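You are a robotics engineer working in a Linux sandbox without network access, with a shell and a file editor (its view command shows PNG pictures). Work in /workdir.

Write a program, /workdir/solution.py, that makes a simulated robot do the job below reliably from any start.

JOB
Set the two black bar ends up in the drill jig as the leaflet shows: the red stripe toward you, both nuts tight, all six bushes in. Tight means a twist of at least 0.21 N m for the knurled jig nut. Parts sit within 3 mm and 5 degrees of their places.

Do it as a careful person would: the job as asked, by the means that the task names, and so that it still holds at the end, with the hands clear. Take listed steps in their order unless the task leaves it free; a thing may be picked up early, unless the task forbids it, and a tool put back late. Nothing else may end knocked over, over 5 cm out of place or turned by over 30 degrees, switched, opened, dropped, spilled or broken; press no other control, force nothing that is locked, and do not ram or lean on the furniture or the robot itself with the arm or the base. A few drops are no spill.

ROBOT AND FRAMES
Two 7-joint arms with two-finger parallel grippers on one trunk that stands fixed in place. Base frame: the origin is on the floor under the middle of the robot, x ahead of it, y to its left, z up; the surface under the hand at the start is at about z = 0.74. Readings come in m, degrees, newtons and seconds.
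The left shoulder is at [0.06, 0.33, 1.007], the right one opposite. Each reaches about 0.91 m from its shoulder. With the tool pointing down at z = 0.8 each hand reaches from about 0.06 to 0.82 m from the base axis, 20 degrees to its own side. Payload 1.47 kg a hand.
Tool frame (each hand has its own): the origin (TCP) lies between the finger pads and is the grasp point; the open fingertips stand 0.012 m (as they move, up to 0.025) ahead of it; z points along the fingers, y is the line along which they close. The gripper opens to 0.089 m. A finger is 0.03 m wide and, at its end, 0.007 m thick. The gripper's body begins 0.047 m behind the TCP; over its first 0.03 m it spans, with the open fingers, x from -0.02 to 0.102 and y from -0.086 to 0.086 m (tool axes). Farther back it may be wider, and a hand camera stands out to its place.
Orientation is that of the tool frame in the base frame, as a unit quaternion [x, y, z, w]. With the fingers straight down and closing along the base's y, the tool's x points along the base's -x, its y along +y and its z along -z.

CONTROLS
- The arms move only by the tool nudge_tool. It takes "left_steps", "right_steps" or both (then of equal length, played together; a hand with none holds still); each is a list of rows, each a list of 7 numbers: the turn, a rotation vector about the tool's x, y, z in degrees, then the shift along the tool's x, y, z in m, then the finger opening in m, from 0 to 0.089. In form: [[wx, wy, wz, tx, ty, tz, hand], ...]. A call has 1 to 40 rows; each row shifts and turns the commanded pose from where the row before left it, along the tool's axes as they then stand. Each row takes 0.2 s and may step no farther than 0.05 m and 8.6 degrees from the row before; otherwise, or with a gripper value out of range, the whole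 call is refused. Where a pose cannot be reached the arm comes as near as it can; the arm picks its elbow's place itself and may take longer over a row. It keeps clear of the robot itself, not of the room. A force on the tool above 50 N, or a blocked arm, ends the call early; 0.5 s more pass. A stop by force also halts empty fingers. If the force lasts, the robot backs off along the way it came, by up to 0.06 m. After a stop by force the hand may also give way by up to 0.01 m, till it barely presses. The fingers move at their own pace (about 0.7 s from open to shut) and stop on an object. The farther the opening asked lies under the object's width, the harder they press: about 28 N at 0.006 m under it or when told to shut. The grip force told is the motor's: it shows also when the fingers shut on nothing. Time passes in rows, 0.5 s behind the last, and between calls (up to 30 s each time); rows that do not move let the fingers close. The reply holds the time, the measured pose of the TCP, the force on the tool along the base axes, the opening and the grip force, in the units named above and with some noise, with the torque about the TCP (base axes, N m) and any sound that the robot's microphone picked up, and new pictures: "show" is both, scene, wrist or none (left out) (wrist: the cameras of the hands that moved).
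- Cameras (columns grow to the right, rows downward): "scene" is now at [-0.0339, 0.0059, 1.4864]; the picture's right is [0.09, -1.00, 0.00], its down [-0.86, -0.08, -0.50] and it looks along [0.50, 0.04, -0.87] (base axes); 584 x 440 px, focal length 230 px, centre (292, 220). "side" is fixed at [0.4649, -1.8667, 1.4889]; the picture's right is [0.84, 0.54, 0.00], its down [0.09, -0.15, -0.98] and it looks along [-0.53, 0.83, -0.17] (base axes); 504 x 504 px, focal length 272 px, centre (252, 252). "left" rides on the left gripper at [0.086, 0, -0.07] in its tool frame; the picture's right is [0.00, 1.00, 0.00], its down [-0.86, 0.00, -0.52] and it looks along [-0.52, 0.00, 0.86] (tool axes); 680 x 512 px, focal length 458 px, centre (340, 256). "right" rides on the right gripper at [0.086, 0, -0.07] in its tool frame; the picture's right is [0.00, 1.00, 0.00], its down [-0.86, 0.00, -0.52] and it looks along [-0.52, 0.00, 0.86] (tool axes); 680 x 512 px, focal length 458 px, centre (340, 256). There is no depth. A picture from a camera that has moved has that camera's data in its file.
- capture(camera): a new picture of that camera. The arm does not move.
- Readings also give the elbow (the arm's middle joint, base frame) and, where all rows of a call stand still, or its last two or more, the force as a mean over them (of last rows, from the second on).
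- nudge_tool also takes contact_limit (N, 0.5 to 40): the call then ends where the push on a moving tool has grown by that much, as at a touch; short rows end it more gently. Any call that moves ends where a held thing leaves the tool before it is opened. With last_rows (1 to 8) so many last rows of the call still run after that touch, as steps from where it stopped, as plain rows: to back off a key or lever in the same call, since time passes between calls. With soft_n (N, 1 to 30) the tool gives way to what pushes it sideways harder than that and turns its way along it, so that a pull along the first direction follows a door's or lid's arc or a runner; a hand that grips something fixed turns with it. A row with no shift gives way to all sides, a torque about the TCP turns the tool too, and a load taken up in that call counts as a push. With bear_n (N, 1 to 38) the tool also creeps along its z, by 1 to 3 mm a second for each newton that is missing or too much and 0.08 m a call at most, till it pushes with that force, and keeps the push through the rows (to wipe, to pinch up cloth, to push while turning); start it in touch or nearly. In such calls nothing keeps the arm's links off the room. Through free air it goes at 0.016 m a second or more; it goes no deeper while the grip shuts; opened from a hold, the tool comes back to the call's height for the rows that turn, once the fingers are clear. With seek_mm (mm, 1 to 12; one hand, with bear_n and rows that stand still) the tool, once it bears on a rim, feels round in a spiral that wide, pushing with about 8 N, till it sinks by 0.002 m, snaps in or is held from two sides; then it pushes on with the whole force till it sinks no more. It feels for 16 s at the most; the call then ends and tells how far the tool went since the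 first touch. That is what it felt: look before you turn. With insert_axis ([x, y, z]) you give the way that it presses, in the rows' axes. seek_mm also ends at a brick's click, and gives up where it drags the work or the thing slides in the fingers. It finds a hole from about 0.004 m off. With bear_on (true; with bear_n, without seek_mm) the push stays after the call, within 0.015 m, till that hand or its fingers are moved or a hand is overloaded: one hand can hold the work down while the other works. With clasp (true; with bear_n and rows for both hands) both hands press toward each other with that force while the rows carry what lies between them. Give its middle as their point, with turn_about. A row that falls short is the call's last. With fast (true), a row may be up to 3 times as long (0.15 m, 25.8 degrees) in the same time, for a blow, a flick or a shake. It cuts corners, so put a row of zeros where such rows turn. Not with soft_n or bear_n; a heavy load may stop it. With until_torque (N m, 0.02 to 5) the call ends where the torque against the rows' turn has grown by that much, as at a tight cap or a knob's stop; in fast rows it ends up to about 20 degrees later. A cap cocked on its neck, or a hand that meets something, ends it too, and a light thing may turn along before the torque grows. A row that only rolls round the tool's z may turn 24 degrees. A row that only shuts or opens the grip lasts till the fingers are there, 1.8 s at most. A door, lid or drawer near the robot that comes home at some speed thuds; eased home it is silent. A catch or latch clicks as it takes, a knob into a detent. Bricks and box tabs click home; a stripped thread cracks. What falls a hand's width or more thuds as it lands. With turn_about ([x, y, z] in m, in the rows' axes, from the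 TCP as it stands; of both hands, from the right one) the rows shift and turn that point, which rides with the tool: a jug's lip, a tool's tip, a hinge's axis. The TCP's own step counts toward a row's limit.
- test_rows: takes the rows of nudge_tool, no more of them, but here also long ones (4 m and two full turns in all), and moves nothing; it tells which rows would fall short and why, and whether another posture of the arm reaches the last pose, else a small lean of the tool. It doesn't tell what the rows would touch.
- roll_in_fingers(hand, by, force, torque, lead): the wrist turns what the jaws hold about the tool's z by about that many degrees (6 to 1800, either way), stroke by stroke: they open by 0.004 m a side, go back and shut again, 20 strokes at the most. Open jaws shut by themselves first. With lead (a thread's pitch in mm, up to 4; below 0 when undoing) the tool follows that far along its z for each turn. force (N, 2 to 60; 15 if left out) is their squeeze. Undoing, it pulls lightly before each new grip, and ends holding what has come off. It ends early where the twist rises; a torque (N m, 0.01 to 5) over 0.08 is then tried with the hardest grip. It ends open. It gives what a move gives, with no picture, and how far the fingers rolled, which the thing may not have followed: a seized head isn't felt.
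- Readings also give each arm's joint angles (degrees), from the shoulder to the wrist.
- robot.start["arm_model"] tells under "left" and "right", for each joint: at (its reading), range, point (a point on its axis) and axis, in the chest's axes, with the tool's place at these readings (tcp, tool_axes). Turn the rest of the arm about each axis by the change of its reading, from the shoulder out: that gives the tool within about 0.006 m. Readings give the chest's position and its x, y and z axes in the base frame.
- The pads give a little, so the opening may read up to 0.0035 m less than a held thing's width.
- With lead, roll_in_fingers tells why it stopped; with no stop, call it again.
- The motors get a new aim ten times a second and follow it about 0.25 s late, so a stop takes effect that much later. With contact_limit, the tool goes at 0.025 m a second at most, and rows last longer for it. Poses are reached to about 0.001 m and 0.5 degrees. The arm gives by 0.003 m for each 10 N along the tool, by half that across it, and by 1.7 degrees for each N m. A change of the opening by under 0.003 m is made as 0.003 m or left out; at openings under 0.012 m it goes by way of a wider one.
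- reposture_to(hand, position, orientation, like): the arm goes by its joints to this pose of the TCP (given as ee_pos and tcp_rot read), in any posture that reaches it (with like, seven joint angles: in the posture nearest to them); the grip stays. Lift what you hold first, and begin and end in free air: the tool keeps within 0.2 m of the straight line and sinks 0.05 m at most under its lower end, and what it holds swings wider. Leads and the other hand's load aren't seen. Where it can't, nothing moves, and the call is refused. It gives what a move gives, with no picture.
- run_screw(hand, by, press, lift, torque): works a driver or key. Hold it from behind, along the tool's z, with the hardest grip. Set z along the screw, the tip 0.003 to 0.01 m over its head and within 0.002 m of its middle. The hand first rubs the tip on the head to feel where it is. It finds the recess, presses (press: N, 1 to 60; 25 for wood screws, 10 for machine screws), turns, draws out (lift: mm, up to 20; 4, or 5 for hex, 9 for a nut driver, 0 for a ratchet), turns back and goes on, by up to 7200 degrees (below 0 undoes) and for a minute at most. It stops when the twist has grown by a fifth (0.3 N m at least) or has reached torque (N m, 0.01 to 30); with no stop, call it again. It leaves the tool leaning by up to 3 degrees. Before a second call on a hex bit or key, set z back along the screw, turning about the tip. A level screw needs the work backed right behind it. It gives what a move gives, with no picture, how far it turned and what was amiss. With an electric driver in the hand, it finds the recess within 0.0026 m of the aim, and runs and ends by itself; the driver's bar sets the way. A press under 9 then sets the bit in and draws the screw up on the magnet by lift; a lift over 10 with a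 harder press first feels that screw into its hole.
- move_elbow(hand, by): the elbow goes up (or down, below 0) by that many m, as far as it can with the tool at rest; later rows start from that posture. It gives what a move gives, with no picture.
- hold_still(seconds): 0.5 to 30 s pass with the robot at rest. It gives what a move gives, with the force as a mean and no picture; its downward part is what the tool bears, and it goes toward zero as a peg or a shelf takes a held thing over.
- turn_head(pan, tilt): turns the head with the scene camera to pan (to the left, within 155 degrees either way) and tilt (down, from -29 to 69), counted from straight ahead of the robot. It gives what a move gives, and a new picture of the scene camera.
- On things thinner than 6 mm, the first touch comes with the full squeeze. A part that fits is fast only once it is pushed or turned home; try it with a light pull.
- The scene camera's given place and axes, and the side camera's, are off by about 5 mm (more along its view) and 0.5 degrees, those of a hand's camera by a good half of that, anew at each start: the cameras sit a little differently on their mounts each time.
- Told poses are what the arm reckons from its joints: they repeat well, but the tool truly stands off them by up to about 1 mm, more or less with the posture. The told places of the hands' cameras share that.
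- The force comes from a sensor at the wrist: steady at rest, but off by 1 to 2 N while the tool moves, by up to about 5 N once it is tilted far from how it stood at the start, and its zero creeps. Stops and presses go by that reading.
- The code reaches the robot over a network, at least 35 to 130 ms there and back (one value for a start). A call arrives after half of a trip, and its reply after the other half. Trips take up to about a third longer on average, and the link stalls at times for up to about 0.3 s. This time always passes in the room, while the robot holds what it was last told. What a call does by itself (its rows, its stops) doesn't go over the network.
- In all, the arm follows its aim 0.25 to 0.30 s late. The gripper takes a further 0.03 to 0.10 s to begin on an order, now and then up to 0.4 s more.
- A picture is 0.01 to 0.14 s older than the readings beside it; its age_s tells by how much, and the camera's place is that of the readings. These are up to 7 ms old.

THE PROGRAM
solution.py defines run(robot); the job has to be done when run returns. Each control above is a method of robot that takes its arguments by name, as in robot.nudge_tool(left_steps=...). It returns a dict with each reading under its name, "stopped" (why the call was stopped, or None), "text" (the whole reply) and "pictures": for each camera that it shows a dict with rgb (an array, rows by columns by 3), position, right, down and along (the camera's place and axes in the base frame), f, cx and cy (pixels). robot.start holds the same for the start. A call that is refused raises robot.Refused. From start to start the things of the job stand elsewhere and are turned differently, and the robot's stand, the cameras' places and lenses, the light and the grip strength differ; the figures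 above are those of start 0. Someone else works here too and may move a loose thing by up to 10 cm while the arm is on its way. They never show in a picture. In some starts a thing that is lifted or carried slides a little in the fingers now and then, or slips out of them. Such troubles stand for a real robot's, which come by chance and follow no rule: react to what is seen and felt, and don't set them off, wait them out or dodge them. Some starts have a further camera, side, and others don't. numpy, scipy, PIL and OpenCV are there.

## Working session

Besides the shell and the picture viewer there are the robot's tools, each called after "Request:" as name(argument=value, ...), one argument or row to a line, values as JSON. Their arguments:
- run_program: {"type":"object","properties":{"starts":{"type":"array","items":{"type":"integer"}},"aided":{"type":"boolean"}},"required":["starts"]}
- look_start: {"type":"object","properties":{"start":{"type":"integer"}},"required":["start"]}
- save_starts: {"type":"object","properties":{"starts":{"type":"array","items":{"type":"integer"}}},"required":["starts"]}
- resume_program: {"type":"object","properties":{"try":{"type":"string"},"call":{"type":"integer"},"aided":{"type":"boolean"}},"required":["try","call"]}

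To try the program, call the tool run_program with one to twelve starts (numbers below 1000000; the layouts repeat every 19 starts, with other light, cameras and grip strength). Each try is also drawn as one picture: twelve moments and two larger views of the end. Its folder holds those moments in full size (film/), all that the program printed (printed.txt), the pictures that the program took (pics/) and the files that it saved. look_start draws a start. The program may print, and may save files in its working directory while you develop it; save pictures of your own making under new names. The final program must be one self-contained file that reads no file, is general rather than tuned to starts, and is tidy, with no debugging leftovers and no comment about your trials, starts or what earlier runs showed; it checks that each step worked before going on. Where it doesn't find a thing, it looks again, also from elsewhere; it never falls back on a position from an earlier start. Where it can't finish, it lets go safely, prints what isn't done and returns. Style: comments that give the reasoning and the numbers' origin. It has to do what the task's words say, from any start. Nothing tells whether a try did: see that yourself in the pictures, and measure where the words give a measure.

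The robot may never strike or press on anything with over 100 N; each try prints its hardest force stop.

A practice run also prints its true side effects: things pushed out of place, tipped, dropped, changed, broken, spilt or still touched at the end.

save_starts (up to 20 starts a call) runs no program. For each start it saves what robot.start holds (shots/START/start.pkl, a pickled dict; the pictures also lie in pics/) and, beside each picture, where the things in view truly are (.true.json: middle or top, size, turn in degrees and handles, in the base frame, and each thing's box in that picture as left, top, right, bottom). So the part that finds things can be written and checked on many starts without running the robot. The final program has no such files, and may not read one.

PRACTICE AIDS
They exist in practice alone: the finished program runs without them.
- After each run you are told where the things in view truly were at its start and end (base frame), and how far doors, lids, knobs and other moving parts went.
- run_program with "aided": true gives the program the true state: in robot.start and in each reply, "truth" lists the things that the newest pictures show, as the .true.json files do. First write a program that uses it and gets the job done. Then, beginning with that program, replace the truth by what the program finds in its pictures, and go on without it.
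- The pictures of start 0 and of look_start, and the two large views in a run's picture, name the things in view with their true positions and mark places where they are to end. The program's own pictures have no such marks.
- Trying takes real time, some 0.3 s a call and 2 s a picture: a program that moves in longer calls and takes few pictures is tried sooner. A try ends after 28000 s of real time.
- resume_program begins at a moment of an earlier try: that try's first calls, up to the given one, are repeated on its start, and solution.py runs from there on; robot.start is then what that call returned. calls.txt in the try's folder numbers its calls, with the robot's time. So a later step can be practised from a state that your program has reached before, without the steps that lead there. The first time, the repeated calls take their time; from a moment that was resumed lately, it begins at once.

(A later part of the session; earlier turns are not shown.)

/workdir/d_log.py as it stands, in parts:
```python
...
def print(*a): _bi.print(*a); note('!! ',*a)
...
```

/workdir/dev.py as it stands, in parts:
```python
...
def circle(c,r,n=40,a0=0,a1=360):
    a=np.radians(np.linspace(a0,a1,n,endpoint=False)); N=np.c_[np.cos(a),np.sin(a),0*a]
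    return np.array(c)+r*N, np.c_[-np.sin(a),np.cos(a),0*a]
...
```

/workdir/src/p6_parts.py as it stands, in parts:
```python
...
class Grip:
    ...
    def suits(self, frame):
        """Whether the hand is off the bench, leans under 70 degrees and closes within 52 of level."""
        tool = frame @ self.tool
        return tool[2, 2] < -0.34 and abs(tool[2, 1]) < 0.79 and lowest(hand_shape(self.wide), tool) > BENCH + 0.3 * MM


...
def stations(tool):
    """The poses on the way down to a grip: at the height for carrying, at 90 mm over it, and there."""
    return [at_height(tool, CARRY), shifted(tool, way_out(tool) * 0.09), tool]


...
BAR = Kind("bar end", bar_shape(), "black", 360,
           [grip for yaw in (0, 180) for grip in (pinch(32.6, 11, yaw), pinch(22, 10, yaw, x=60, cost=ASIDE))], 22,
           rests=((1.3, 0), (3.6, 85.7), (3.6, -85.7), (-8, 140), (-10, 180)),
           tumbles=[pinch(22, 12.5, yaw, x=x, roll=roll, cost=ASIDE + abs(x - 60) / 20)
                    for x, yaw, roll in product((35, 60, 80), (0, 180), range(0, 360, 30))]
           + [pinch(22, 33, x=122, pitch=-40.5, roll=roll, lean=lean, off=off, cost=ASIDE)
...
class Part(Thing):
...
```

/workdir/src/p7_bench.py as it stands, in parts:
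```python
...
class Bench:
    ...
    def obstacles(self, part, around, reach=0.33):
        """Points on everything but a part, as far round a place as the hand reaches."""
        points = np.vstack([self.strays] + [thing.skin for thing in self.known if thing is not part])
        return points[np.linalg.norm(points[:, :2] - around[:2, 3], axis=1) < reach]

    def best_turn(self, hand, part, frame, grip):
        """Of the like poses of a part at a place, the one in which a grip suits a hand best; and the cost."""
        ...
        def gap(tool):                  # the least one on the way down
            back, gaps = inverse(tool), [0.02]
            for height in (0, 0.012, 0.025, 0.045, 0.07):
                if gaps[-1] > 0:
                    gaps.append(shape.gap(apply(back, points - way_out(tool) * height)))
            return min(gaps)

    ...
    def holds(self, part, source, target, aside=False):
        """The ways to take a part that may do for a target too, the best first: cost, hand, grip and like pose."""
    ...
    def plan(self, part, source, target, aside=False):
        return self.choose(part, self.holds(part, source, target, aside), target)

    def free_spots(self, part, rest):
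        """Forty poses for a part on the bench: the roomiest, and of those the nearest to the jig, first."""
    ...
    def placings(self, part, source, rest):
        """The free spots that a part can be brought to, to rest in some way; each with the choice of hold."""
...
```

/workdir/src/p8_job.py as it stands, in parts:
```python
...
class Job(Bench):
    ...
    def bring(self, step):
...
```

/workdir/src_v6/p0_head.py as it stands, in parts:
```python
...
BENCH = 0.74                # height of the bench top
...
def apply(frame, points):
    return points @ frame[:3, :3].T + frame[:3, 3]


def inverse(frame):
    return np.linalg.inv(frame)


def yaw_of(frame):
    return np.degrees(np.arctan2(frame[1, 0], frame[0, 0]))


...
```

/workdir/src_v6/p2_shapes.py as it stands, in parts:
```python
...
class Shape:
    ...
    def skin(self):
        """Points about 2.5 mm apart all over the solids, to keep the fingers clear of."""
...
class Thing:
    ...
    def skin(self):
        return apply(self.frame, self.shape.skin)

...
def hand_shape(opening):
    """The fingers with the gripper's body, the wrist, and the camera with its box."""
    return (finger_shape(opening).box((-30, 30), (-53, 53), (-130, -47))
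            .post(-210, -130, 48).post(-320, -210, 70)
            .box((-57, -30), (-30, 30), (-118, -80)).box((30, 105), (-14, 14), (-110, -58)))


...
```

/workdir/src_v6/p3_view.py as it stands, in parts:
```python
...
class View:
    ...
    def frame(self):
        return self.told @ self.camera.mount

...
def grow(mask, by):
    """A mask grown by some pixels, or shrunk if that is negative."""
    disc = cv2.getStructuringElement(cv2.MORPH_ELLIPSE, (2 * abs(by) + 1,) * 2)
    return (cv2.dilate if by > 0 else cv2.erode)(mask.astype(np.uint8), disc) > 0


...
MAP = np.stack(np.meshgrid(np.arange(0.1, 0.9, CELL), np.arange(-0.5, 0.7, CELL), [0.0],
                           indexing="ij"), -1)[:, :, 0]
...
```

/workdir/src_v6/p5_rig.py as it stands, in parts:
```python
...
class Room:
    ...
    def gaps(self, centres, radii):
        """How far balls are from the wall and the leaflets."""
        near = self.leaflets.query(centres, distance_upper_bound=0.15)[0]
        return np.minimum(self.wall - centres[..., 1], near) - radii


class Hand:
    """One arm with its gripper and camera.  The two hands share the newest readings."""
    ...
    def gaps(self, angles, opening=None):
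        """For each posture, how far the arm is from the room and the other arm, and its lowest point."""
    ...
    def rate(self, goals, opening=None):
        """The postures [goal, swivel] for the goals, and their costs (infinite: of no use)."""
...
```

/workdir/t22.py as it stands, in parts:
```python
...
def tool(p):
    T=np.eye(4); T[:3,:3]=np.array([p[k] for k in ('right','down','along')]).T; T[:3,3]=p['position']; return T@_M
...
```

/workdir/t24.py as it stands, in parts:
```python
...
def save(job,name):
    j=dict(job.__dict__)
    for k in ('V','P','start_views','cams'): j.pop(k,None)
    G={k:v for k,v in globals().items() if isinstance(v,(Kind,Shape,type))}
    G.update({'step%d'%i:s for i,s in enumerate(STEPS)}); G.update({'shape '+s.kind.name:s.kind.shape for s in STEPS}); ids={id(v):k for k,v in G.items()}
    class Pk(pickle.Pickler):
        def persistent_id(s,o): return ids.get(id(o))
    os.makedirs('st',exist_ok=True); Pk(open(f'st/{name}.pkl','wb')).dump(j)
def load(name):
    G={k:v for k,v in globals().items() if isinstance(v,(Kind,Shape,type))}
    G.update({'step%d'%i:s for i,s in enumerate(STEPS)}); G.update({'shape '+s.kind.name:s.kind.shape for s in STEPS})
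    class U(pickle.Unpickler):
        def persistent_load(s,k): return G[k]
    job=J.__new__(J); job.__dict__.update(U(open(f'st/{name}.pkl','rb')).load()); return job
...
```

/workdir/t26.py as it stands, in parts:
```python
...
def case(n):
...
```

```bash
cd /workdir && for s in 58 62 69; do echo == $s; cat runs/019_start$s/printed.txt | cut -c1-200; ls runs/019_start$s; done; cat t22.py; cat d_log.py | head -80
```

```text
== 58
Trying to put in the bridge plate: the bridge plate isn't where it was.
Trying to put in the bridge plate: no hand can take the bridge plate.
Trying to put in the bridge plate: no hand can take the bridge plate.
Trying to put in the bridge plate: no hand can take the bridge plate.
Trying to put in the bridge plate: no hand can take the bridge plate.
Trying to put in the bridge plate: no hand can take the bridge plate.
Trying to put in the bridge plate: no hand can take the bridge plate.
Trying to put in the bridge plate: no hand can take the bridge plate.
Trying to put in the bridge plate: no hand can take the bridge plate.
Trying to put in the bridge plate: no hand can take the bridge plate.
Giving up, since there is no way to put in the bridge plate.  Not done: put in the bridge plate; put in the left washer; put in the right washer; put in the left nut; put in the right nut; tighten the
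calls.txt
film
film.png
pics
printed.txt
solution.py
== 62
Trying to put in the left bar end: the bar end isn't where it was.
Trying to put in the left bar end: no hand can take the bar end.
Trying to put in the left bar end: no hand can take the bar end.
Trying to put in the left bar end: the fingers met something beside the bar end.
Trying to put in the left bar end: no hand can take the bar end.
Trying to put in the left bar end: the left arm finds no clear way to [0.393 0.324 0.91 ].
Trying to put in the left bar end: no hand can take the bar end.
Trying to put in the left bar end: no hand can take the bar end.
Trying to put in the left bar end: the fingers met something beside the bar end.
Trying to put in the left bar end: no hand can take the bar end.
Giving up, since there is no way to put in the left bar end.  Not done: put in the left bar end; put in the right bar end; put in the left sleeve; put in the right sleeve; put in the bridge plate; put
calls.txt
film
film.png
pics
printed.txt
solution.py
== 69
Trying to put in the left sleeve: the sleeve has left the fingers.
Trying to put in the right sleeve: the sleeve has left the fingers.
Trying to put in the right sleeve: the sleeve isn't where it was.
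Trying to put in the left small bush: the small bush has left the fingers.
Trying to put in the left small bush: no hand can take the small bush.
Trying to put in the left small bush: no hand can take the small bush.
Trying to put in the left small bush: no hand can take the small bush.
Trying to put in the left small bush: no hand can take the small bush.
Trying to put in the left small bush: no hand can take the small bush.
Trying to put in the left small bush: no hand can take the small bush.
Trying to put in the left small bush: no hand can take the small bush.
Trying to put in the left small bush: no hand can take the small bush.
Trying to put in the left small bush: no hand can take the small bush.
Giving up, since there is no way to put in the left small bush.  Not done: put in the left small bush; put in the right small bush; put in the left middle bush; put in the right middle bush; put in th
calls.txt
film
film.png
pics
printed.txt
solution.py
from lib import *
def pics(run):
    d=glob.glob(f'/workdir/runs/{run}*')[0]; out=[]
    for f in sorted(glob.glob(d+'/pics/*_left.json')+glob.glob(d+'/pics/*_right.json'),key=lambda f:(int(os.path.basename(f).split('_')[0]),f)):
        p=json.load(open(f)); p['file']=f[:-4]+'png'; p['n']=int(os.path.basename(f).split('_')[0]); p['hand']=f.split('_')[-1][:-5]; out.append(p)
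    return out
_st=pickle.load(open('/workdir/shots/0/start.pkl','rb')); _v=View(_st['pictures']['left'],Camera(),tool_of(_st,'left'),.089); _M=inverse(_v.told)@_v.tool
def mkview(p,cam,w=.089):
    q=dict(p,rgb=cv2.imread(p['file'])[:,:,::-1]); v=View(q,cam,np.eye(4),w); v.tool=v.told@_M; v.fingers.frame=v.tool; v.n=p['n']; return v
def tool(p):
    T=np.eye(4); T[:3,:3]=np.array([p[k] for k in ('right','down','along')]).T; T[:3,3]=p['position']; return T@_M
if __name__=='__main__':
    P=pics(sys.argv[1])
    if len(sys.argv)==2: print(' '.join('%d%s(%d,%d,%d)'%(p['n'],p['hand'][0],*(tool(p)[:3,3]*1e3).round()) for p in P))
    else:
        ims=[cv2.imread(p['file']) for n in sys.argv[2:] for p in P if p['n']==int(n)]
        ims=[(255*(i/255)**.75).astype(np.uint8) for i in ims]; k=2 if len(ims)<=4 else 3
        while len(ims)%k: ims.append(ims[0]*0)
        im=np.vstack([np.hstack(ims[i:i+k]) for i in range(0,len(ims),k)]); cv2.imwrite('v/a.png',cv2.resize(im,None,fx=1300/im.shape[1],fy=1300/im.shape[1],interpolation=cv2.INTER_AREA))
# ---- development logging (not part of the final program)
import pickle as _pickle, sys as _sys, time as _time, io as _io, base64 as _b64, zlib as _zlib, builtins as _bi
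_log=open('log.txt','w'); _views=[]; _fits=[]; _n=[0]; _robot=[None]
np.set_printoptions(precision=2,suppress=True,linewidth=200)
def note(*a): _bi.print(*a,file=_log,flush=True)
def print(*a): _bi.print(*a); note('!! ',*a)
def _six(T): return np.r_[T[:3,3]*1e3,Rotation.from_matrix(T[:3,:3]).as_rotvec(degrees=True)]
class _Spy:
    def __init__(s,robot): s._r=robot; s.start=robot.start; s.Refused=robot.Refused; s.job=None
    def __getattr__(s,control):
        def call(**k):
            name=k.get('hand') or ('left' if 'left_steps' in k else 'right')
            try: r=getattr(s._r,control)(**k)
            except s.Refused as e: note('   REFUSED',control,e); raise
            _n[0]+=1
            rows=k.get(name+'_steps'); opts={a:b for a,b in k.items() if not a.endswith('_steps') and a not in('position','orientation','like','hand')}
            st=str(r['stopped'] or '').replace("the force on the tool changed by as much as was asked; the commanded pose now lies on the row's line, as far along as the tool got",'TOUCH')
            extra={a:b for a,b in r.items() if a not in('pictures','truth','text','stopped','time') and not a.startswith(('left_','right_','chest','head','stopped in')) and 'joints allow' not in a and b}
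            note('   c%d %s %s%s %s t%.0f'%(_n[0],name[0],control[:5],len(rows) if rows else '',opts or '',r['time']),(np.array(r[name+'_ee_pos'])*1e3).round(1),'F',np.array(r[name+'_force']),'w%.1f'%(r[name+'_width']*1e3),'q3 %.0f'%r[name+'_joint angles'][2],'STOP '+st if st else '',extra or '')
            if control=='roll_in_fingers' and r['stopped'] and 'rose to' not in r['stopped']: note('   TEXT',r['text'][:600])
            return r
        return call
_view=Hand.view
def _lview(self,reply):
    v=_view(self,reply); v.n=len(_views); _views.append((self.name,reply['pictures'][self.name],self.tool,float(self.read('width')),reply.get('truth'))); return v
Hand.view=_lview
_fit=fit
def _name(t): return t.kind.name if hasattr(t,'kind') else 'jig' if t.shape is JIG else 'block' if t.shape is BLOCK else '?'
def fit(thing,views,slack,others=(),pivot=None,**k):
    F=thing.frame; q=_fit(thing,views,slack,others,pivot,**k); P=F if pivot is None else pivot
    who=_sys._getframe(1).f_code.co_name
    if who in('refit','fit'): who=_sys._getframe(2).f_code.co_name
    _fits.append(dict(who=who,name=_name(thing),views=[v.n for v in views],before=F,after=thing.frame,pivot=pivot,slack=slack,mount=views[0].camera.mount,others=[(_name(o),o.frame) for o in others if o is not thing],share=q,k=k))
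    if who not in('matches','match'): note('  f%d %s %s v%s share %.2f moved'%(len(_fits)-1,who,_name(thing),[v.n for v in views],q),_six(inverse(P)@thing.frame@inverse(F)@P),*(['agree %.2f'%agreement(thing,thing.kind.colour,views,others)] if who in() else []))
    return q
def _globals():
    G={k:v for k,v in globals().items() if isinstance(v,(Kind,Shape)) or (isinstance(v,type) and v.__module__==Job.__module__)}
    G.update({'step%d'%i:s for i,s in enumerate(STEPS)}); G.update({'shape '+s.kind.name:s.kind.shape for s in STEPS}); G['robot']=_robot[0]; return G
class _P(_pickle.Pickler):
    def __init__(s,f): super().__init__(f); s.ids={id(v):k for k,v in _globals().items()}
    def persistent_id(s,o): return s.ids.get(id(o))
class _U(_pickle.Unpickler):
    def persistent_load(s,k): return _globals()[k]
def _wrap(cls,name):
    f=getattr(cls,name)
    def g(self,*a,**k):
        note('== %s'%name,*[str(x)+(str((x.frame[:3,3]*1e3).round(1)) if isinstance(x,Part) else '') for x in a if isinstance(x,(Part,Step))])
        if name=='carry_out' and self.vacant is not None:
            if self.vacant is not None: self.start_views=[]
            b=_io.BytesIO(); _P(b).dump(self); open('state_%d.z'%_n[0],'wb').write(_zlib.compress(b.getvalue())); note('   state',_n[0])
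        r=f(self,*a,**k)
        if name=='survey': note('   stock',[(str(p),(p.frame[:3,3]*1e3).round().astype(int).tolist())+(() if upright(p.frame) else (p.frame[2,:3].round(2).tolist(),)) for p in self.parts if p.base is None])
        return r
    setattr(cls,name,g)
for _m in ('carry_out','reach_for','insert','put_down','survey','move_aside','free_hand'): _wrap(Job,_m)
_puzzle=puzzle_out
def puzzle_out(kind,*a):
    score,part=_puzzle(kind,*a); note('   puzzled',kind.name,round(score,2),(part.skin.mean(0)/MM).round(),part.frame[2,:3].round(2)); return score,part
_push=Job.push_home
def _lpush(self,tool):
    ok=_push(self,tool); note('   home' if ok else '   STUCK',round((self.hand.tool[2,3]-tool[2,3])/MM,2),self.hand.read('force')); return ok
Job.push_home=_lpush
_refit=refit
def refit(thing,starts,*a,**k):
    q=_refit(thing,starts,*a,**k)
    if _sys._getframe(1).f_code.co_name=='confirm': note('   seen',round(q,2),_six(inverse(starts[0])@thing.frame)) # _confirm
    return q
_run=run
def run(robot):
    global Job
    robot=_robot[0]=_Spy(robot)
    if '_STATE' in globals():
        _n[0]=_CALL; job=_U(_io.BytesIO(_zlib.decompress(_b64.b64decode(_STATE)))).load(); job.left.readings.update(robot.start)
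        _new=Job.__new__; _init=Job.__init__
        Job.__init__=lambda self,robot: self.__dict__.update(job.__dict__)
    try: _run(robot)
    finally: _pickle.dump(_views,open('views.pkl','wb')); _pickle.dump(_fits,open('fits.pkl','wb'))
```

```bash
cd /workdir && export OPENBLAS_NUM_THREADS=1 && cat > t27.py <<'E'
# top view of a case
from t26 import *
def topview(job,part,name='v/a.png',extra=(),span=.2):
    S=900; c=part.skin.mean(0); im=np.zeros((S,S,3),np.uint8)+40
    def put(P,col=None,r=1):
        P=P[np.argsort(P[:,2])]
        for p in P:
            u,v=int(S/2-(p[1]-c[1])/span*S/2),int(S/2-(p[0]-c[0])/span*S/2); h=np.clip((p[2]-BENCH)/.1,0,1)
            cv2.circle(im,(u,v),r,col or (int(255*(1-h)),int(120+100*h),int(255*h)),-1)
    put(MAP[job.room.area&~grow(job.room.area,-1)],(60,100,150))
    put(job.obstacles(part,part.frame,1),None,3); put(part.skin,(255,255,255),2)
    for P in extra: put(P,(0,0,255),1)
    return im
if __name__=='__main__':
    ims=[]
    for a in sys.argv[1:]:
        if a[0]=='s':
            job=load(a[1:]); kind=job.todo[0].kind; part=max((p for p in job.parts if p.kind is kind and p.base is None),key=lambda p:p.frame[1,3])
        else: job,part=case(int(a)); print(job.about)
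        im=topview(job,part); cv2.putText(im,a,(10,40),0,1.3,(255,255,255),2); ims.append(cv2.resize(im,(450,450),interpolation=cv2.INTER_AREA))
    while len(ims)%3: ims.append(ims[0]*0)
    cv2.imwrite('v/a.png',np.vstack([np.hstack(ims[i:i+3]) for i in range(0,len(ims),3)]))
E
python3 t27.py s58 s69 s62a 61 119 139 177 227 73 169 239 43
```

```text
Traceback (most recent call last):
  File "/workdir/t27.py", line 18, in <module>
    job=load(a[1:]); kind=job.todo[0].kind; part=max((p for p in job.parts if p.kind is kind and p.base is None),key=lambda p:p.frame[1,3])
  File "/workdir/t24.py", line 26, in load
    job=J.__new__(J); job.__dict__.update(U(open(f'st/{name}.pkl','rb')).load()); return job
                                          ~~~~~~~~~~~~~~~~~~~~~~~~~~~~~~~~~~~^^
  File "/workdir/t24.py", line 25, in persistent_load
    def persistent_load(s,k): return G[k]
                                     ~^^^
KeyError: 'kind'
```

View /workdir/v/a.png

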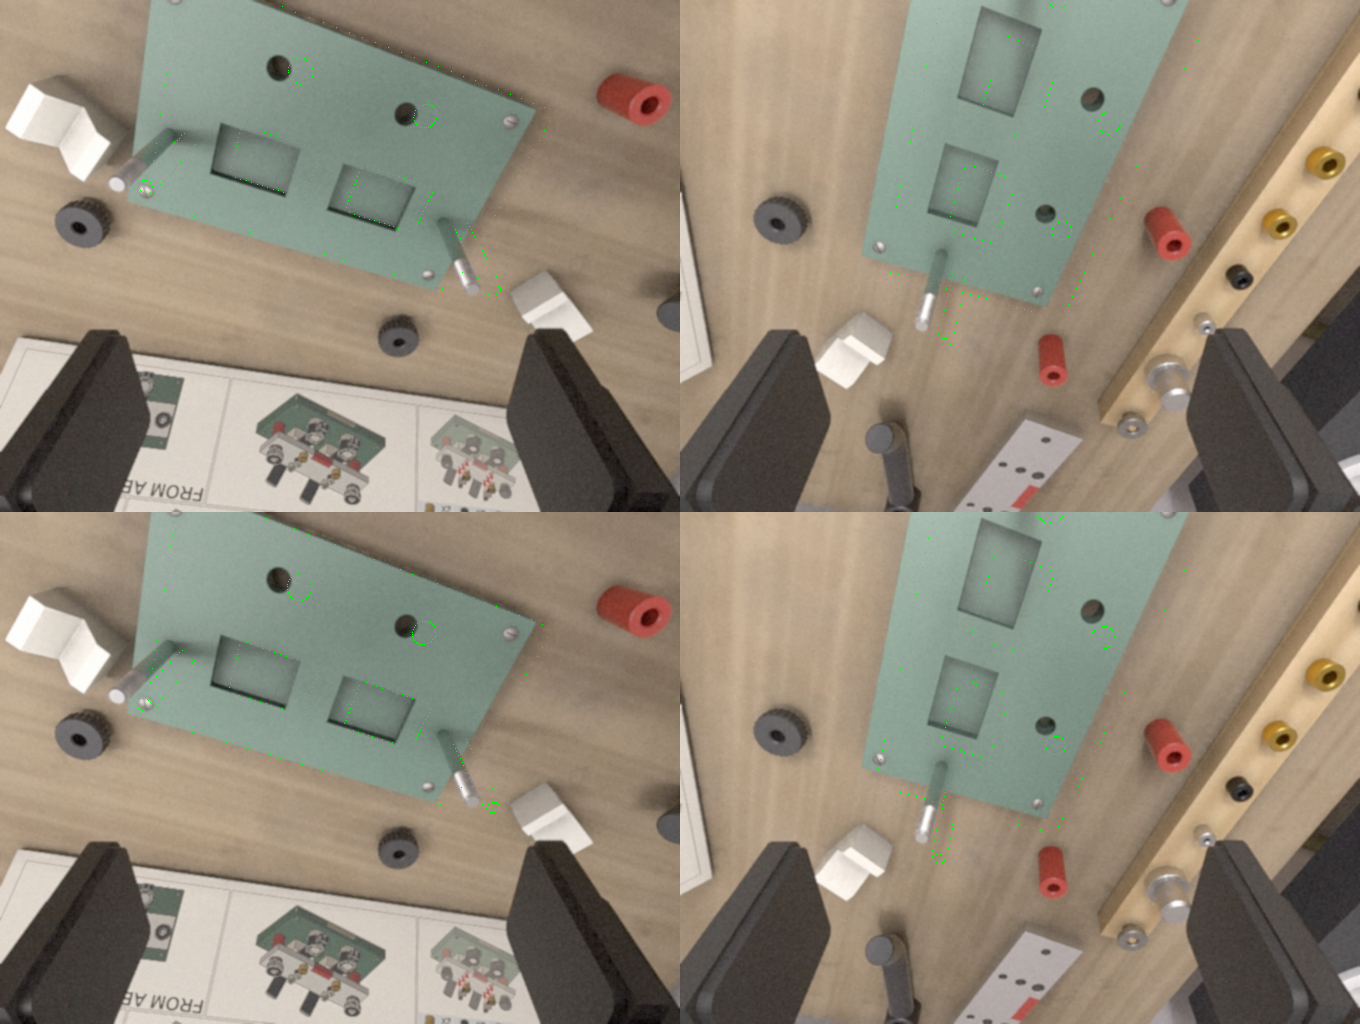

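```bash
cd /workdir && export OPENBLAS_NUM_THREADS=1 && sed -i "s/G={k:v for k,v in globals().items() if isinstance(v,(Kind,Shape,type))}/G={k:v for k,v in globals().items() if isinstance(v,(Kind,Shape,type)) and k[0].isupper()}/" t24.py && (time python3 t24.py 58 69 > o1.txt 2>&1 & time python3 t24.py 62a 62b > o2.txt 2>&1; wait; cat o1.txt o2.txt); python3 t27.py s58 s69 s62a 61 119 139 177 227 73 169 239 43
```

```text
58 bridge plate [348.5 138.7 740.5] [0. 0. 1.] yaw 3.8 low 740.5
FAIL no hand can take the bridge plate 
69 small bush [298.1  83.  751.1] [-0. -0.  1.] yaw -0.5 low 751.1
69 small bush [492.8 269.1 746.8] [ 1.   -0.   -0.01] yaw 4.2 low 740.6
FAIL no hand can take the small bush 
62a bar end [254.6 388.7 756.2] [-0.061 -0.995  0.076] yaw -52.4 low 740.0
62a bar end [ 537.6 -128.   741.4] [-0.034 -0.009  0.999] yaw -142.4 low 740.0
FAIL the left arm finds no clear way to [0.362 0.274 0.91 ]  bar:lL60>(280,380)
62b bar end [458.9 400.6 757.2] [-0.066 -0.996  0.06 ] yaw -134.6 low 740.0
62b bar end [ 537.7 -128.   741.4] [-0.033 -0.011  0.999] yaw -142.4 low 740.0
FAIL no hand can take the bar end 
real	1m24.316s
user	1m22.640s
sys	0m0.703s

real	3m37.640s
user	4m59.332s
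sys	0m1.768s
Traceback (most recent call last):
  File "/workdir/t27.py", line 19, in <module>
    else: job,part=case(int(a)); print(job.about)
                   ~~~~^^^^^^^^
  File "/workdir/t26.py", line 7, in case
    job=load(f'L{L}_{kind.name[:3]}'); job.line=''
  File "/workdir/t24.py", line 26, in load
    job=J.__new__(J); job.__dict__.update(U(open(f'st/{name}.pkl','rb')).load()); return job
                                          ~~~~~~~~~~~~~~~~~~~~~~~~~~~~~~~~~~~^^
  File "/workdir/t24.py", line 25, in persistent_load
    def persistent_load(s,k): return G[k]
                                     ~^^^
KeyError: 'cKDTree'
```

View /workdir/v/a.png

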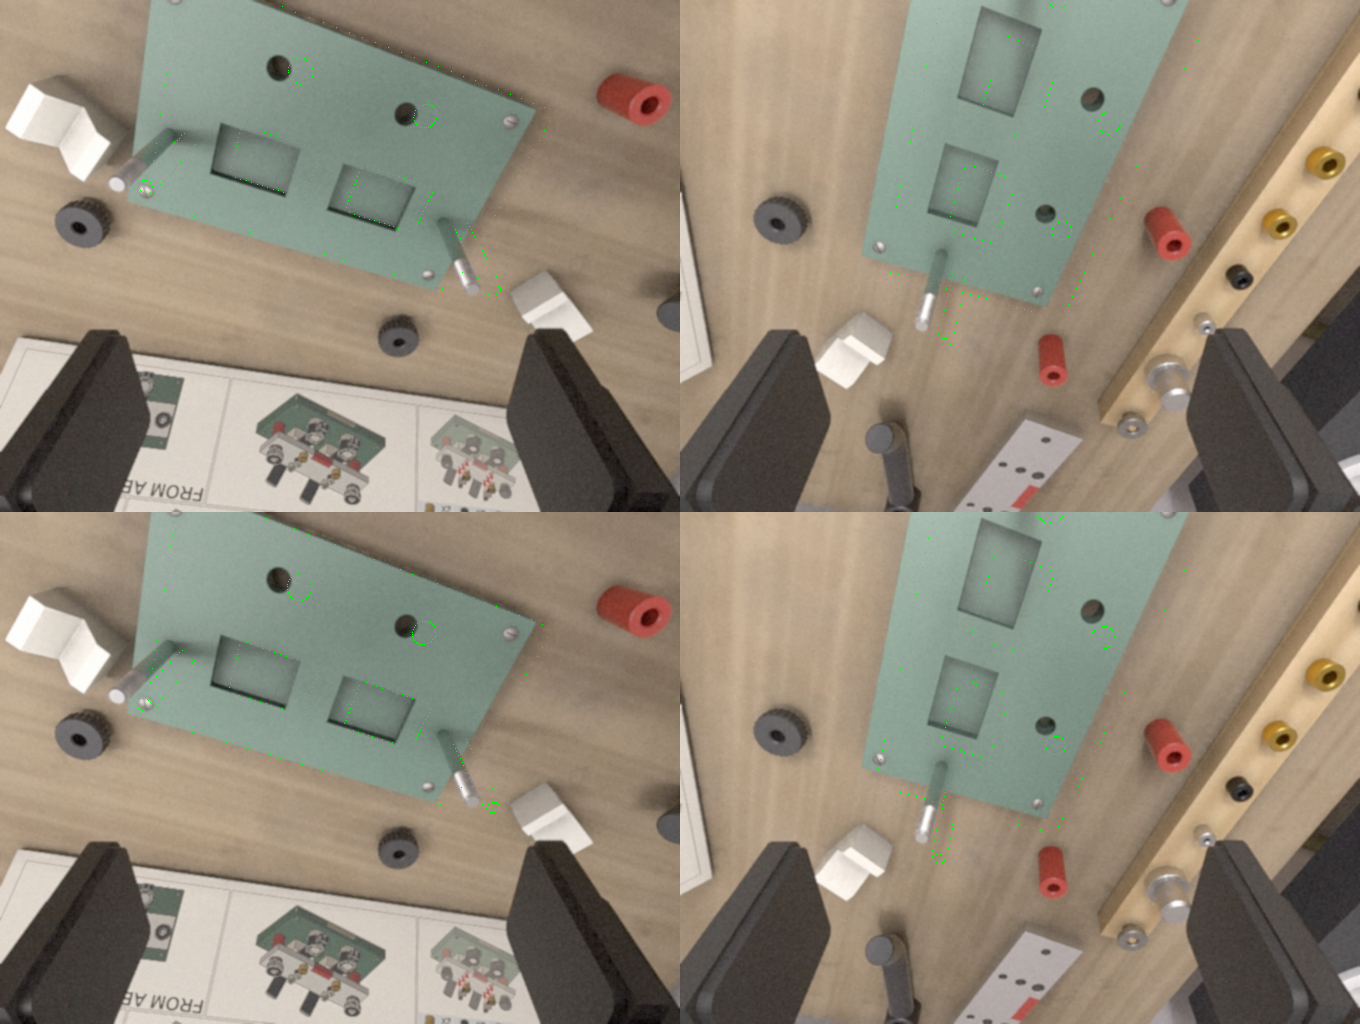

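```bash
cd /workdir && export OPENBLAS_NUM_THREADS=1 && sed -i "s/ and k\[0\].isupper()}/ and k not in ('kind','run')}/" t24.py && python3 t27.py s58 s69 s62a 61 119 139 177 227 73 169 239 43
```

```text
61 L7 fell bridge plate (0, 0) (358,92) gap 6
119 L18 fell bridge plate (0, 0) (404,91) gap 9
139 L7 fell bridge plate (0, 0) (354,105) gap 11
177 L9 moved bridge plate (0, 0) (404,50) gap 8
227 L9 fell bridge plate (0, 0) (409,95) gap 2
73 L9 fell middle bush (90, 0) (427,126) gap 5
169 L9 fell large bush (90, 0) (324,85) gap 1
239 L0 fell middle bush (90, 0) (426,-11) gap 12
43 L12 fell washer (0, 0) (298,-49) gap 1
```

View /workdir/v/a.png

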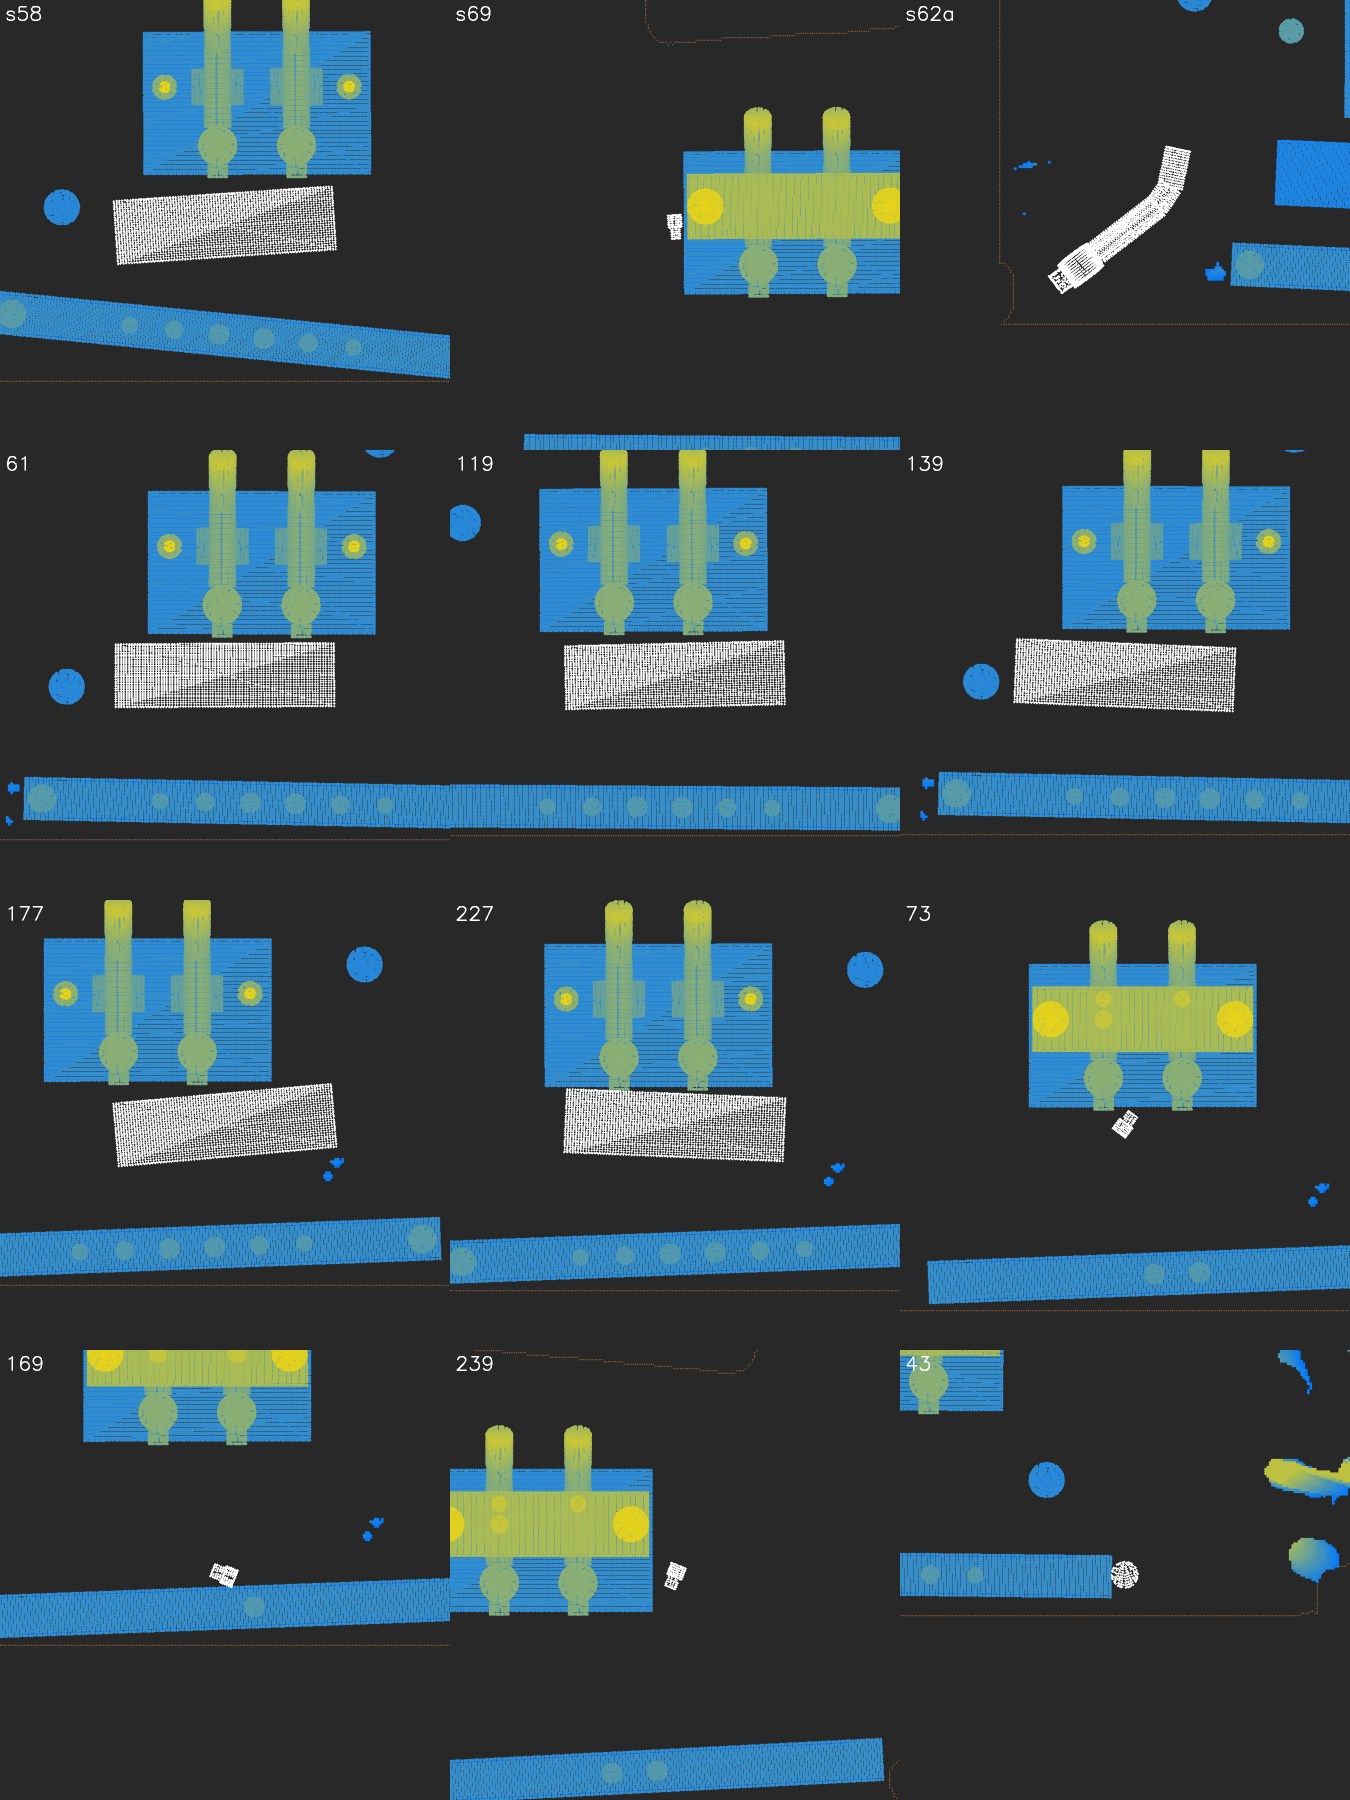

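```bash
cd /workdir && export OPENBLAS_NUM_THREADS=1 && cat > t28.py <<'E'
from t27 import *
job=load('62a'); job.line=''
_t=Hand.travel
def tr(self,goal,*later):
    try: return _t(self,goal,*later)
    except OutOfReach as e:
        print('from',np.degrees(self.angles).round(),self.tool[:3,3].round(3),'part',self.part)
        angles,costs=self.rate([goal,*later]); print(costs.round(1)); c=costs.max(0)
        for i in np.flatnonzero(np.isfinite(c)):
            end=angles[0,i]; print('end',np.degrees(end).round())
            g,h=self.gaps(np.linspace(self.angles,end,25)); print(' gaps',(g.min(1)*1e3).round(),g.argmin(1),'h',(h*1e3).round())
        print('limits',np.degrees(self.arm.limits).round().T,'wall',self.room.wall)
        raise
Hand.travel=tr
try: job.bring(job.todo[0])
except Trouble as e: print(e,job.line)
job=load('62b'); job.line=''
part=max((p for p in job.parts if p.kind is BAR),key=lambda p:p.frame[1,3]); print('wall',job.room.wall)
for rest in BAR.rests[:3]:
    spots=job.free_spots(part,rest); H=job.holds(part,part.frame,spots[0],True); print(rest,len(spots),[(round(c,1),h.name,[g is x for x in BAR.tumbles].index(True)) for c,h,g,f in H], len(list(job.placings(part,part.frame,rest))))
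cv2.imwrite('v/a.png',topview(job,part,span=.35))
E
python3 t28.py
```

```text
from [ 59.  40. -60. 105.  10. 112. 156.] [0.368 0.308 0.91 ] part bar end
[[0.9 1.4 0.8 1.8 0.7 2.  0.8 3.1 0.8]
 [0.5 0.9 0.5 1.5 0.5 2.3 0.6 3.4 1.2]
 [0.6 1.2 0.5 1.8 0.6 3.  0.7 inf inf]]
end [ 38.   5.   0. 131. -35.  92. -96.]
 gaps [78. 67. 57. 53. 53. 55. 60. 69. 78. 78. 78. 78. 78. 78. 78. 78. 78. 78. 78. 76. 74. 72. 70. 68. 66.] [ 0 64 64 64 64 63 63 63  0  0  0  0  0  0  0  0  0  0  0  1  1  1  1  1  1] h [882. 870. 856. 840. 823. 805. 788. 774. 762. 752. 746. 742. 740. 742. 746. 752. 761. 772. 785. 799. 813. 829. 843. 857. 871.]
end [ 19.   5.  20. 131. -36.  92. -95.]
 gaps [78. 66. 57. 53. 53. 56. 62. 71. 78. 78. 78. 78. 78. 78. 76. 73. 71. 68. 66. 63. 61. 59. 57. 55. 54.] [ 0 64 64 64 64 63 63 63  0  0  0  0  0  0  1  1  1  1  1  1  1  1  1  1  1] h [882. 868. 852. 835. 816. 797. 779. 764. 752. 743. 736. 732. 732. 735. 739. 746. 756. 768. 781. 796. 811. 827. 841. 856. 871.]
end [ 58.   5. -20. 131. -34.  91. -97.]
 gaps [78. 67. 58. 53. 53. 55. 59. 68. 78. 78. 78. 78. 78. 78. 78. 78. 78. 78. 78. 78. 78. 78. 78. 78. 78.] [ 0 64 64 64 64 63 63 63  0  0  0  0  0  0  0  0  0  0  0  0  0  0  0  0  0] h [882. 872. 859. 845. 830. 813. 798. 784. 772. 763. 757. 752. 750. 752. 754. 759. 767. 777. 789. 803. 817. 832. 845. 859. 871.]
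end [ -1.   6.  40. 131. -37.  94. -94.]
 gaps [78. 66. 57. 53. 53. 57. 63. 74. 78. 78. 78. 76. 72. 69. 66. 63. 60. 58. 55. 53. 52. 50. 49. 48. 48.] [ 0 64 64 64 64 63 63 63  0  0  0  1  1  1  1  1  1  1  1  1  1  1  1  1  1] h [882. 867. 849. 830. 811. 790. 772. 756. 743. 734. 728. 725. 726. 729. 734. 742. 753. 765. 779. 794. 809. 825. 840. 856. 871.]
end [ 78.   6. -40. 132. -33.  89. -99.]
 gaps [78. 67. 58. 53. 53. 54. 59. 67. 78. 78. 78. 78. 78. 78. 78. 78. 78. 78. 78. 78. 78. 78. 78. 78. 78.] [ 0 64 64 64 64 63 63 63  0  0  0  0  0  0  0  0  0  0  0  0  0  0  0  0  0] h [882. 873. 862. 850. 836. 821. 807. 794. 783. 774. 768. 764. 761. 762. 764. 768. 775. 784. 795. 807. 821. 835. 848. 860. 871.]
end [-20.  10.  60. 130. -40.  96. -91.]
 gaps [78. 66. 56. 52. 53. 56. 63. 74. 78. 76. 72. 68. 64. 60. 57. 54. 52. 50. 48. 47. 46. 45. 45. 46. 46.] [ 0 64 64 64 64 63 63 63  0  1  1  1  1  1  1  1  1  1  1  1  1  1  1  1  1] h [882. 865. 847. 827. 806. 785. 766. 750. 737. 728. 721. 719. 721. 725. 731. 740. 752. 765. 779. 794. 809. 825. 840. 856. 871.]
end [  97.    9.  -60.  132.  -30.   87. -101.]
 gaps [78. 67. 58. 54. 53. 55. 60. 68. 78. 78. 78. 78. 78. 78. 78. 78. 78. 78. 78. 78. 78. 78. 78. 78. 78.] [ 0 64 64 64 64 63 63 63  0  0  0  0  0  0  0  0  0  0  0  0  0  0  0  0  0] h [882. 875. 865. 854. 842. 828. 815. 803. 792. 784. 778. 774. 771. 771. 772. 775. 781. 789. 799. 811. 824. 837. 850. 861. 871.]
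limits [[-175. -116. -175.   -3. -175.  -95. -175.]
 [ 175.  118.  175.  181.  175.  178.  175.]] wall 0.5030000000000009
the left arm finds no clear way to [0.362 0.274 0.91 ]  bar:lL60>(280,380)
wall 0.5030000000000009
(1.3, 0) 40 [(np.float64(12.2), 'left', 77), (np.float64(15.9), 'right', 77)] 2
(3.6, 85.7) 40 [] 0
(3.6, -85.7) 40 [(np.float64(7.6), 'left', 72), (np.float64(7.6), 'left', 27), (np.float64(7.6), 'left', 73), (np.float64(7.7), 'left', 109), (np.float64(7.7), 'left', 108), (np.float64(7.7), 'left', 45), (np.float64(8.2), 'left', 106), (np.float64(8.4), 'left', 75), (np.float64(8.6), 'left', 94), (np.float64(8.7), 'left', 111), (np.float64(8.9), 'left', 3), (np.float64(9.1), 'left', 21), (np.float64(9.8), 'right', 72), (np.float64(9.9), 'right', 73), (np.float64(10.0), 'left', 2), (np.float64(10.3), 'left', 22), (np.float64(10.4), 'right', 109), (np.float64(10.4), 'right', 75), (np.float64(10.4), 'right', 108), (np.float64(10.5), 'right', 106), (np.float64(12.2), 'left', 77), (np.float64(15.9), 'right', 77)] 38
```

```bash
cd /workdir && export OPENBLAS_NUM_THREADS=1 && cat > t28.py <<'E'
from t27 import *
job=load('62b'); job.line=''
part=max((p for p in job.parts if p.kind is BAR),key=lambda p:p.frame[1,3])
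target=job.jig.frame@job.todo[0].seat; print(job.todo[0],target[:3,3])
for spot,ch in job.placings(part,part.frame,BAR.rests[0]):
    print('up',spot[:3,3].round(3),round(yaw_of(spot)),[(round(c,1),h.name) for c,h,g,f in job.holds(part,spot,target)],job.plan(part,spot,target) is not None)
print([[round(job.best_turn(h,part,target,g)[0],1) for g in BAR.grips] for h in job.hands])
O=job.strays; print(len(O)); 
cv2.imwrite('v/a.png',topview(job,part,span=.35))
E
python3 t28.py
```

```text
put in the left bar end [0.4211 0.0952 0.7703]
up [ 0.62 -0.04  0.74] -90 [] False
up [0.62 0.02 0.74] -90 [] False
[[np.float64(2.1), inf, np.float64(1.7), inf], [np.float64(1.2), inf, np.float64(0.8), inf]]
27741
```

View /workdir/v/a.png

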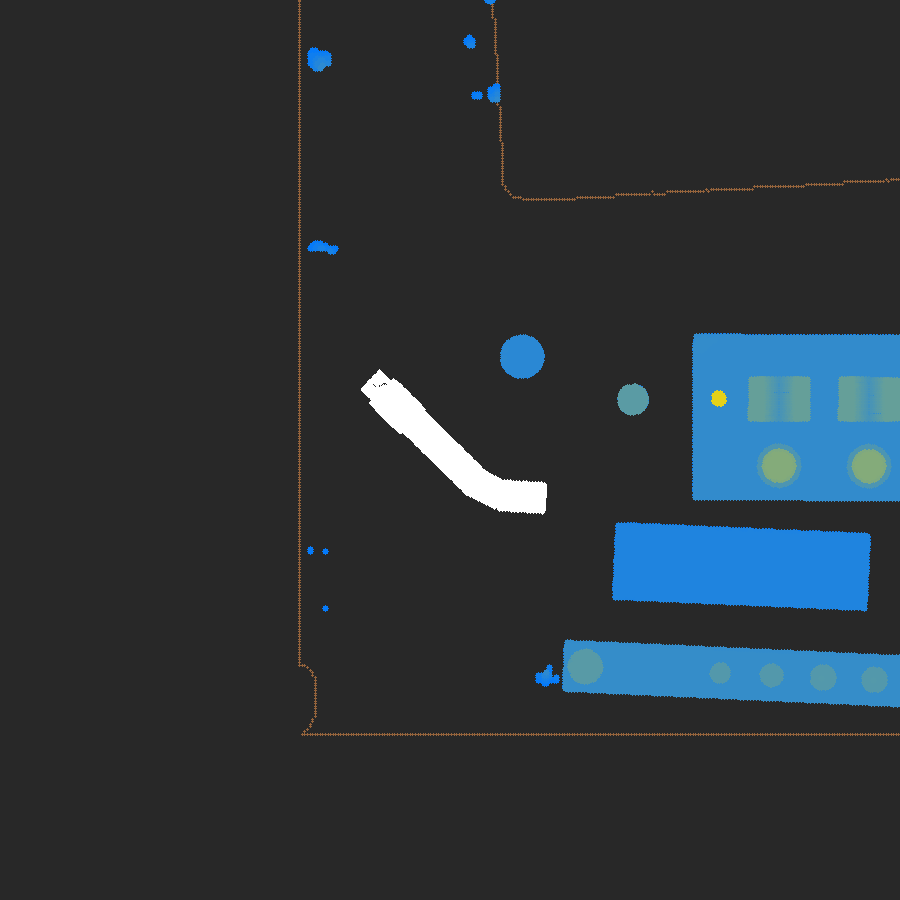

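```bash
cd /workdir && export OPENBLAS_NUM_THREADS=1 && cat > t28.py <<'E'
from t27 import *
job=load('62b'); job.line=''
part=max((p for p in job.parts if p.kind is BAR),key=lambda p:p.frame[1,3])
spots=job.free_spots(part,BAR.rests[0]); 
ok=[i for i,g in enumerate(BAR.tumbles) if any(g is x for x in BAR.fallen_grips) and g.suits(part.frame) and g.suits(spots[0])]
for i in ok:
    g=BAR.tumbles[i]; print(i,'lean src',np.degrees(np.arccos(-(part.frame@g.tool)[2,2])).round(),'dst',np.degrees(np.arccos(-(spots[0]@g.tool)[2,2])).round(),[round(job.best_turn(h,part,part.frame,g)[0],1) for h in job.hands])
for s in spots:
    out=[]
    for i in ok:
        g=BAR.tumbles[i]; T=s@g.tool; gap=hand_shape(g.wide).gap(apply(inverse(T),job.obstacles(part,s)))
        out.append('%d:%3.0f %s'%(i,gap*1e3,''.join(h.name[0] if np.isfinite(h.rate(stations(T),g.wide)[1].max(0)).any() else '-' for h in job.hands)))
    print((s[:2,3]*1e3).round(),round(yaw_of(s)),*out)
im=topview(job,Part(BAR,job.jig.frame),span=.5,extra=[apply(s,BAR.shape.skin[::30]) for s in spots]); cv2.imwrite('v/a.png',im)
E
python3 t28.py
```

```text
77 lean src 61.0 dst 57.0 [np.float64(7.2), np.float64(6.9)]
[580. 200.] 90 77: 20 --
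[420. 280.] 90 77: 20 --
[420. 280.] 135 77:  5 --
[400. 300.] 45 77: 20 --
[360. 300.] 135 77: 20 --
[620. -40.] -90 77:  4 -r
[580. 260.] 90 77: 11 --
[600. 140.] 90 77: 20 --
[420. 340.] 180 77: 20 --
[620.  20.] -90 77: 11 -r
[340. 320.] 45 77: 20 --
[ 580. -200.] 0 77: 20 --
[620. -20.] 90 77: 20 --
[440. 340.] 45 77:  5 --
[ 620. -100.] 90 77: 20 --
[600. 320.] 45 77: 10 --
[600. 300.] -90 77:-14 lr
[ 640. -180.] 0 77: 20 --
[580. 340.] 135 77: 20 --
[620.  40.] 90 77: 20 --
[ 620. -100.] -90 77: -6 -r
[ 440. -120.] -135 77:-15 --
[460. 360.] 0 77: 20 --
[320. 340.] 0 77: -7 --
[460. 380.] 180 77: 20 --
[460. 380.] -135 77:  6 --
[620.  80.] -90 77: -5 -r
[340. 360.] -45 77:-12 lr
[580. 360.] -90 77: -3 lr
[ 620. -160.] 90 77: 20 --
[400. 380.] 0 77: 20 --
[520. 380.] 180 77: 20 --
[380. 380.] 180 77: 20 --
[520. 380.] 0 77: -1 --
[ 620. -140.] -135 77: -1 lr
[ 700. -180.] 0 77: 20 --
[420. 400.] -90 77: -4 lr
[520. 400.] -45 77: 20 --
[540. 220.] 45 77: -1 --
[ 360. -180.] 45 77:  8 --
```

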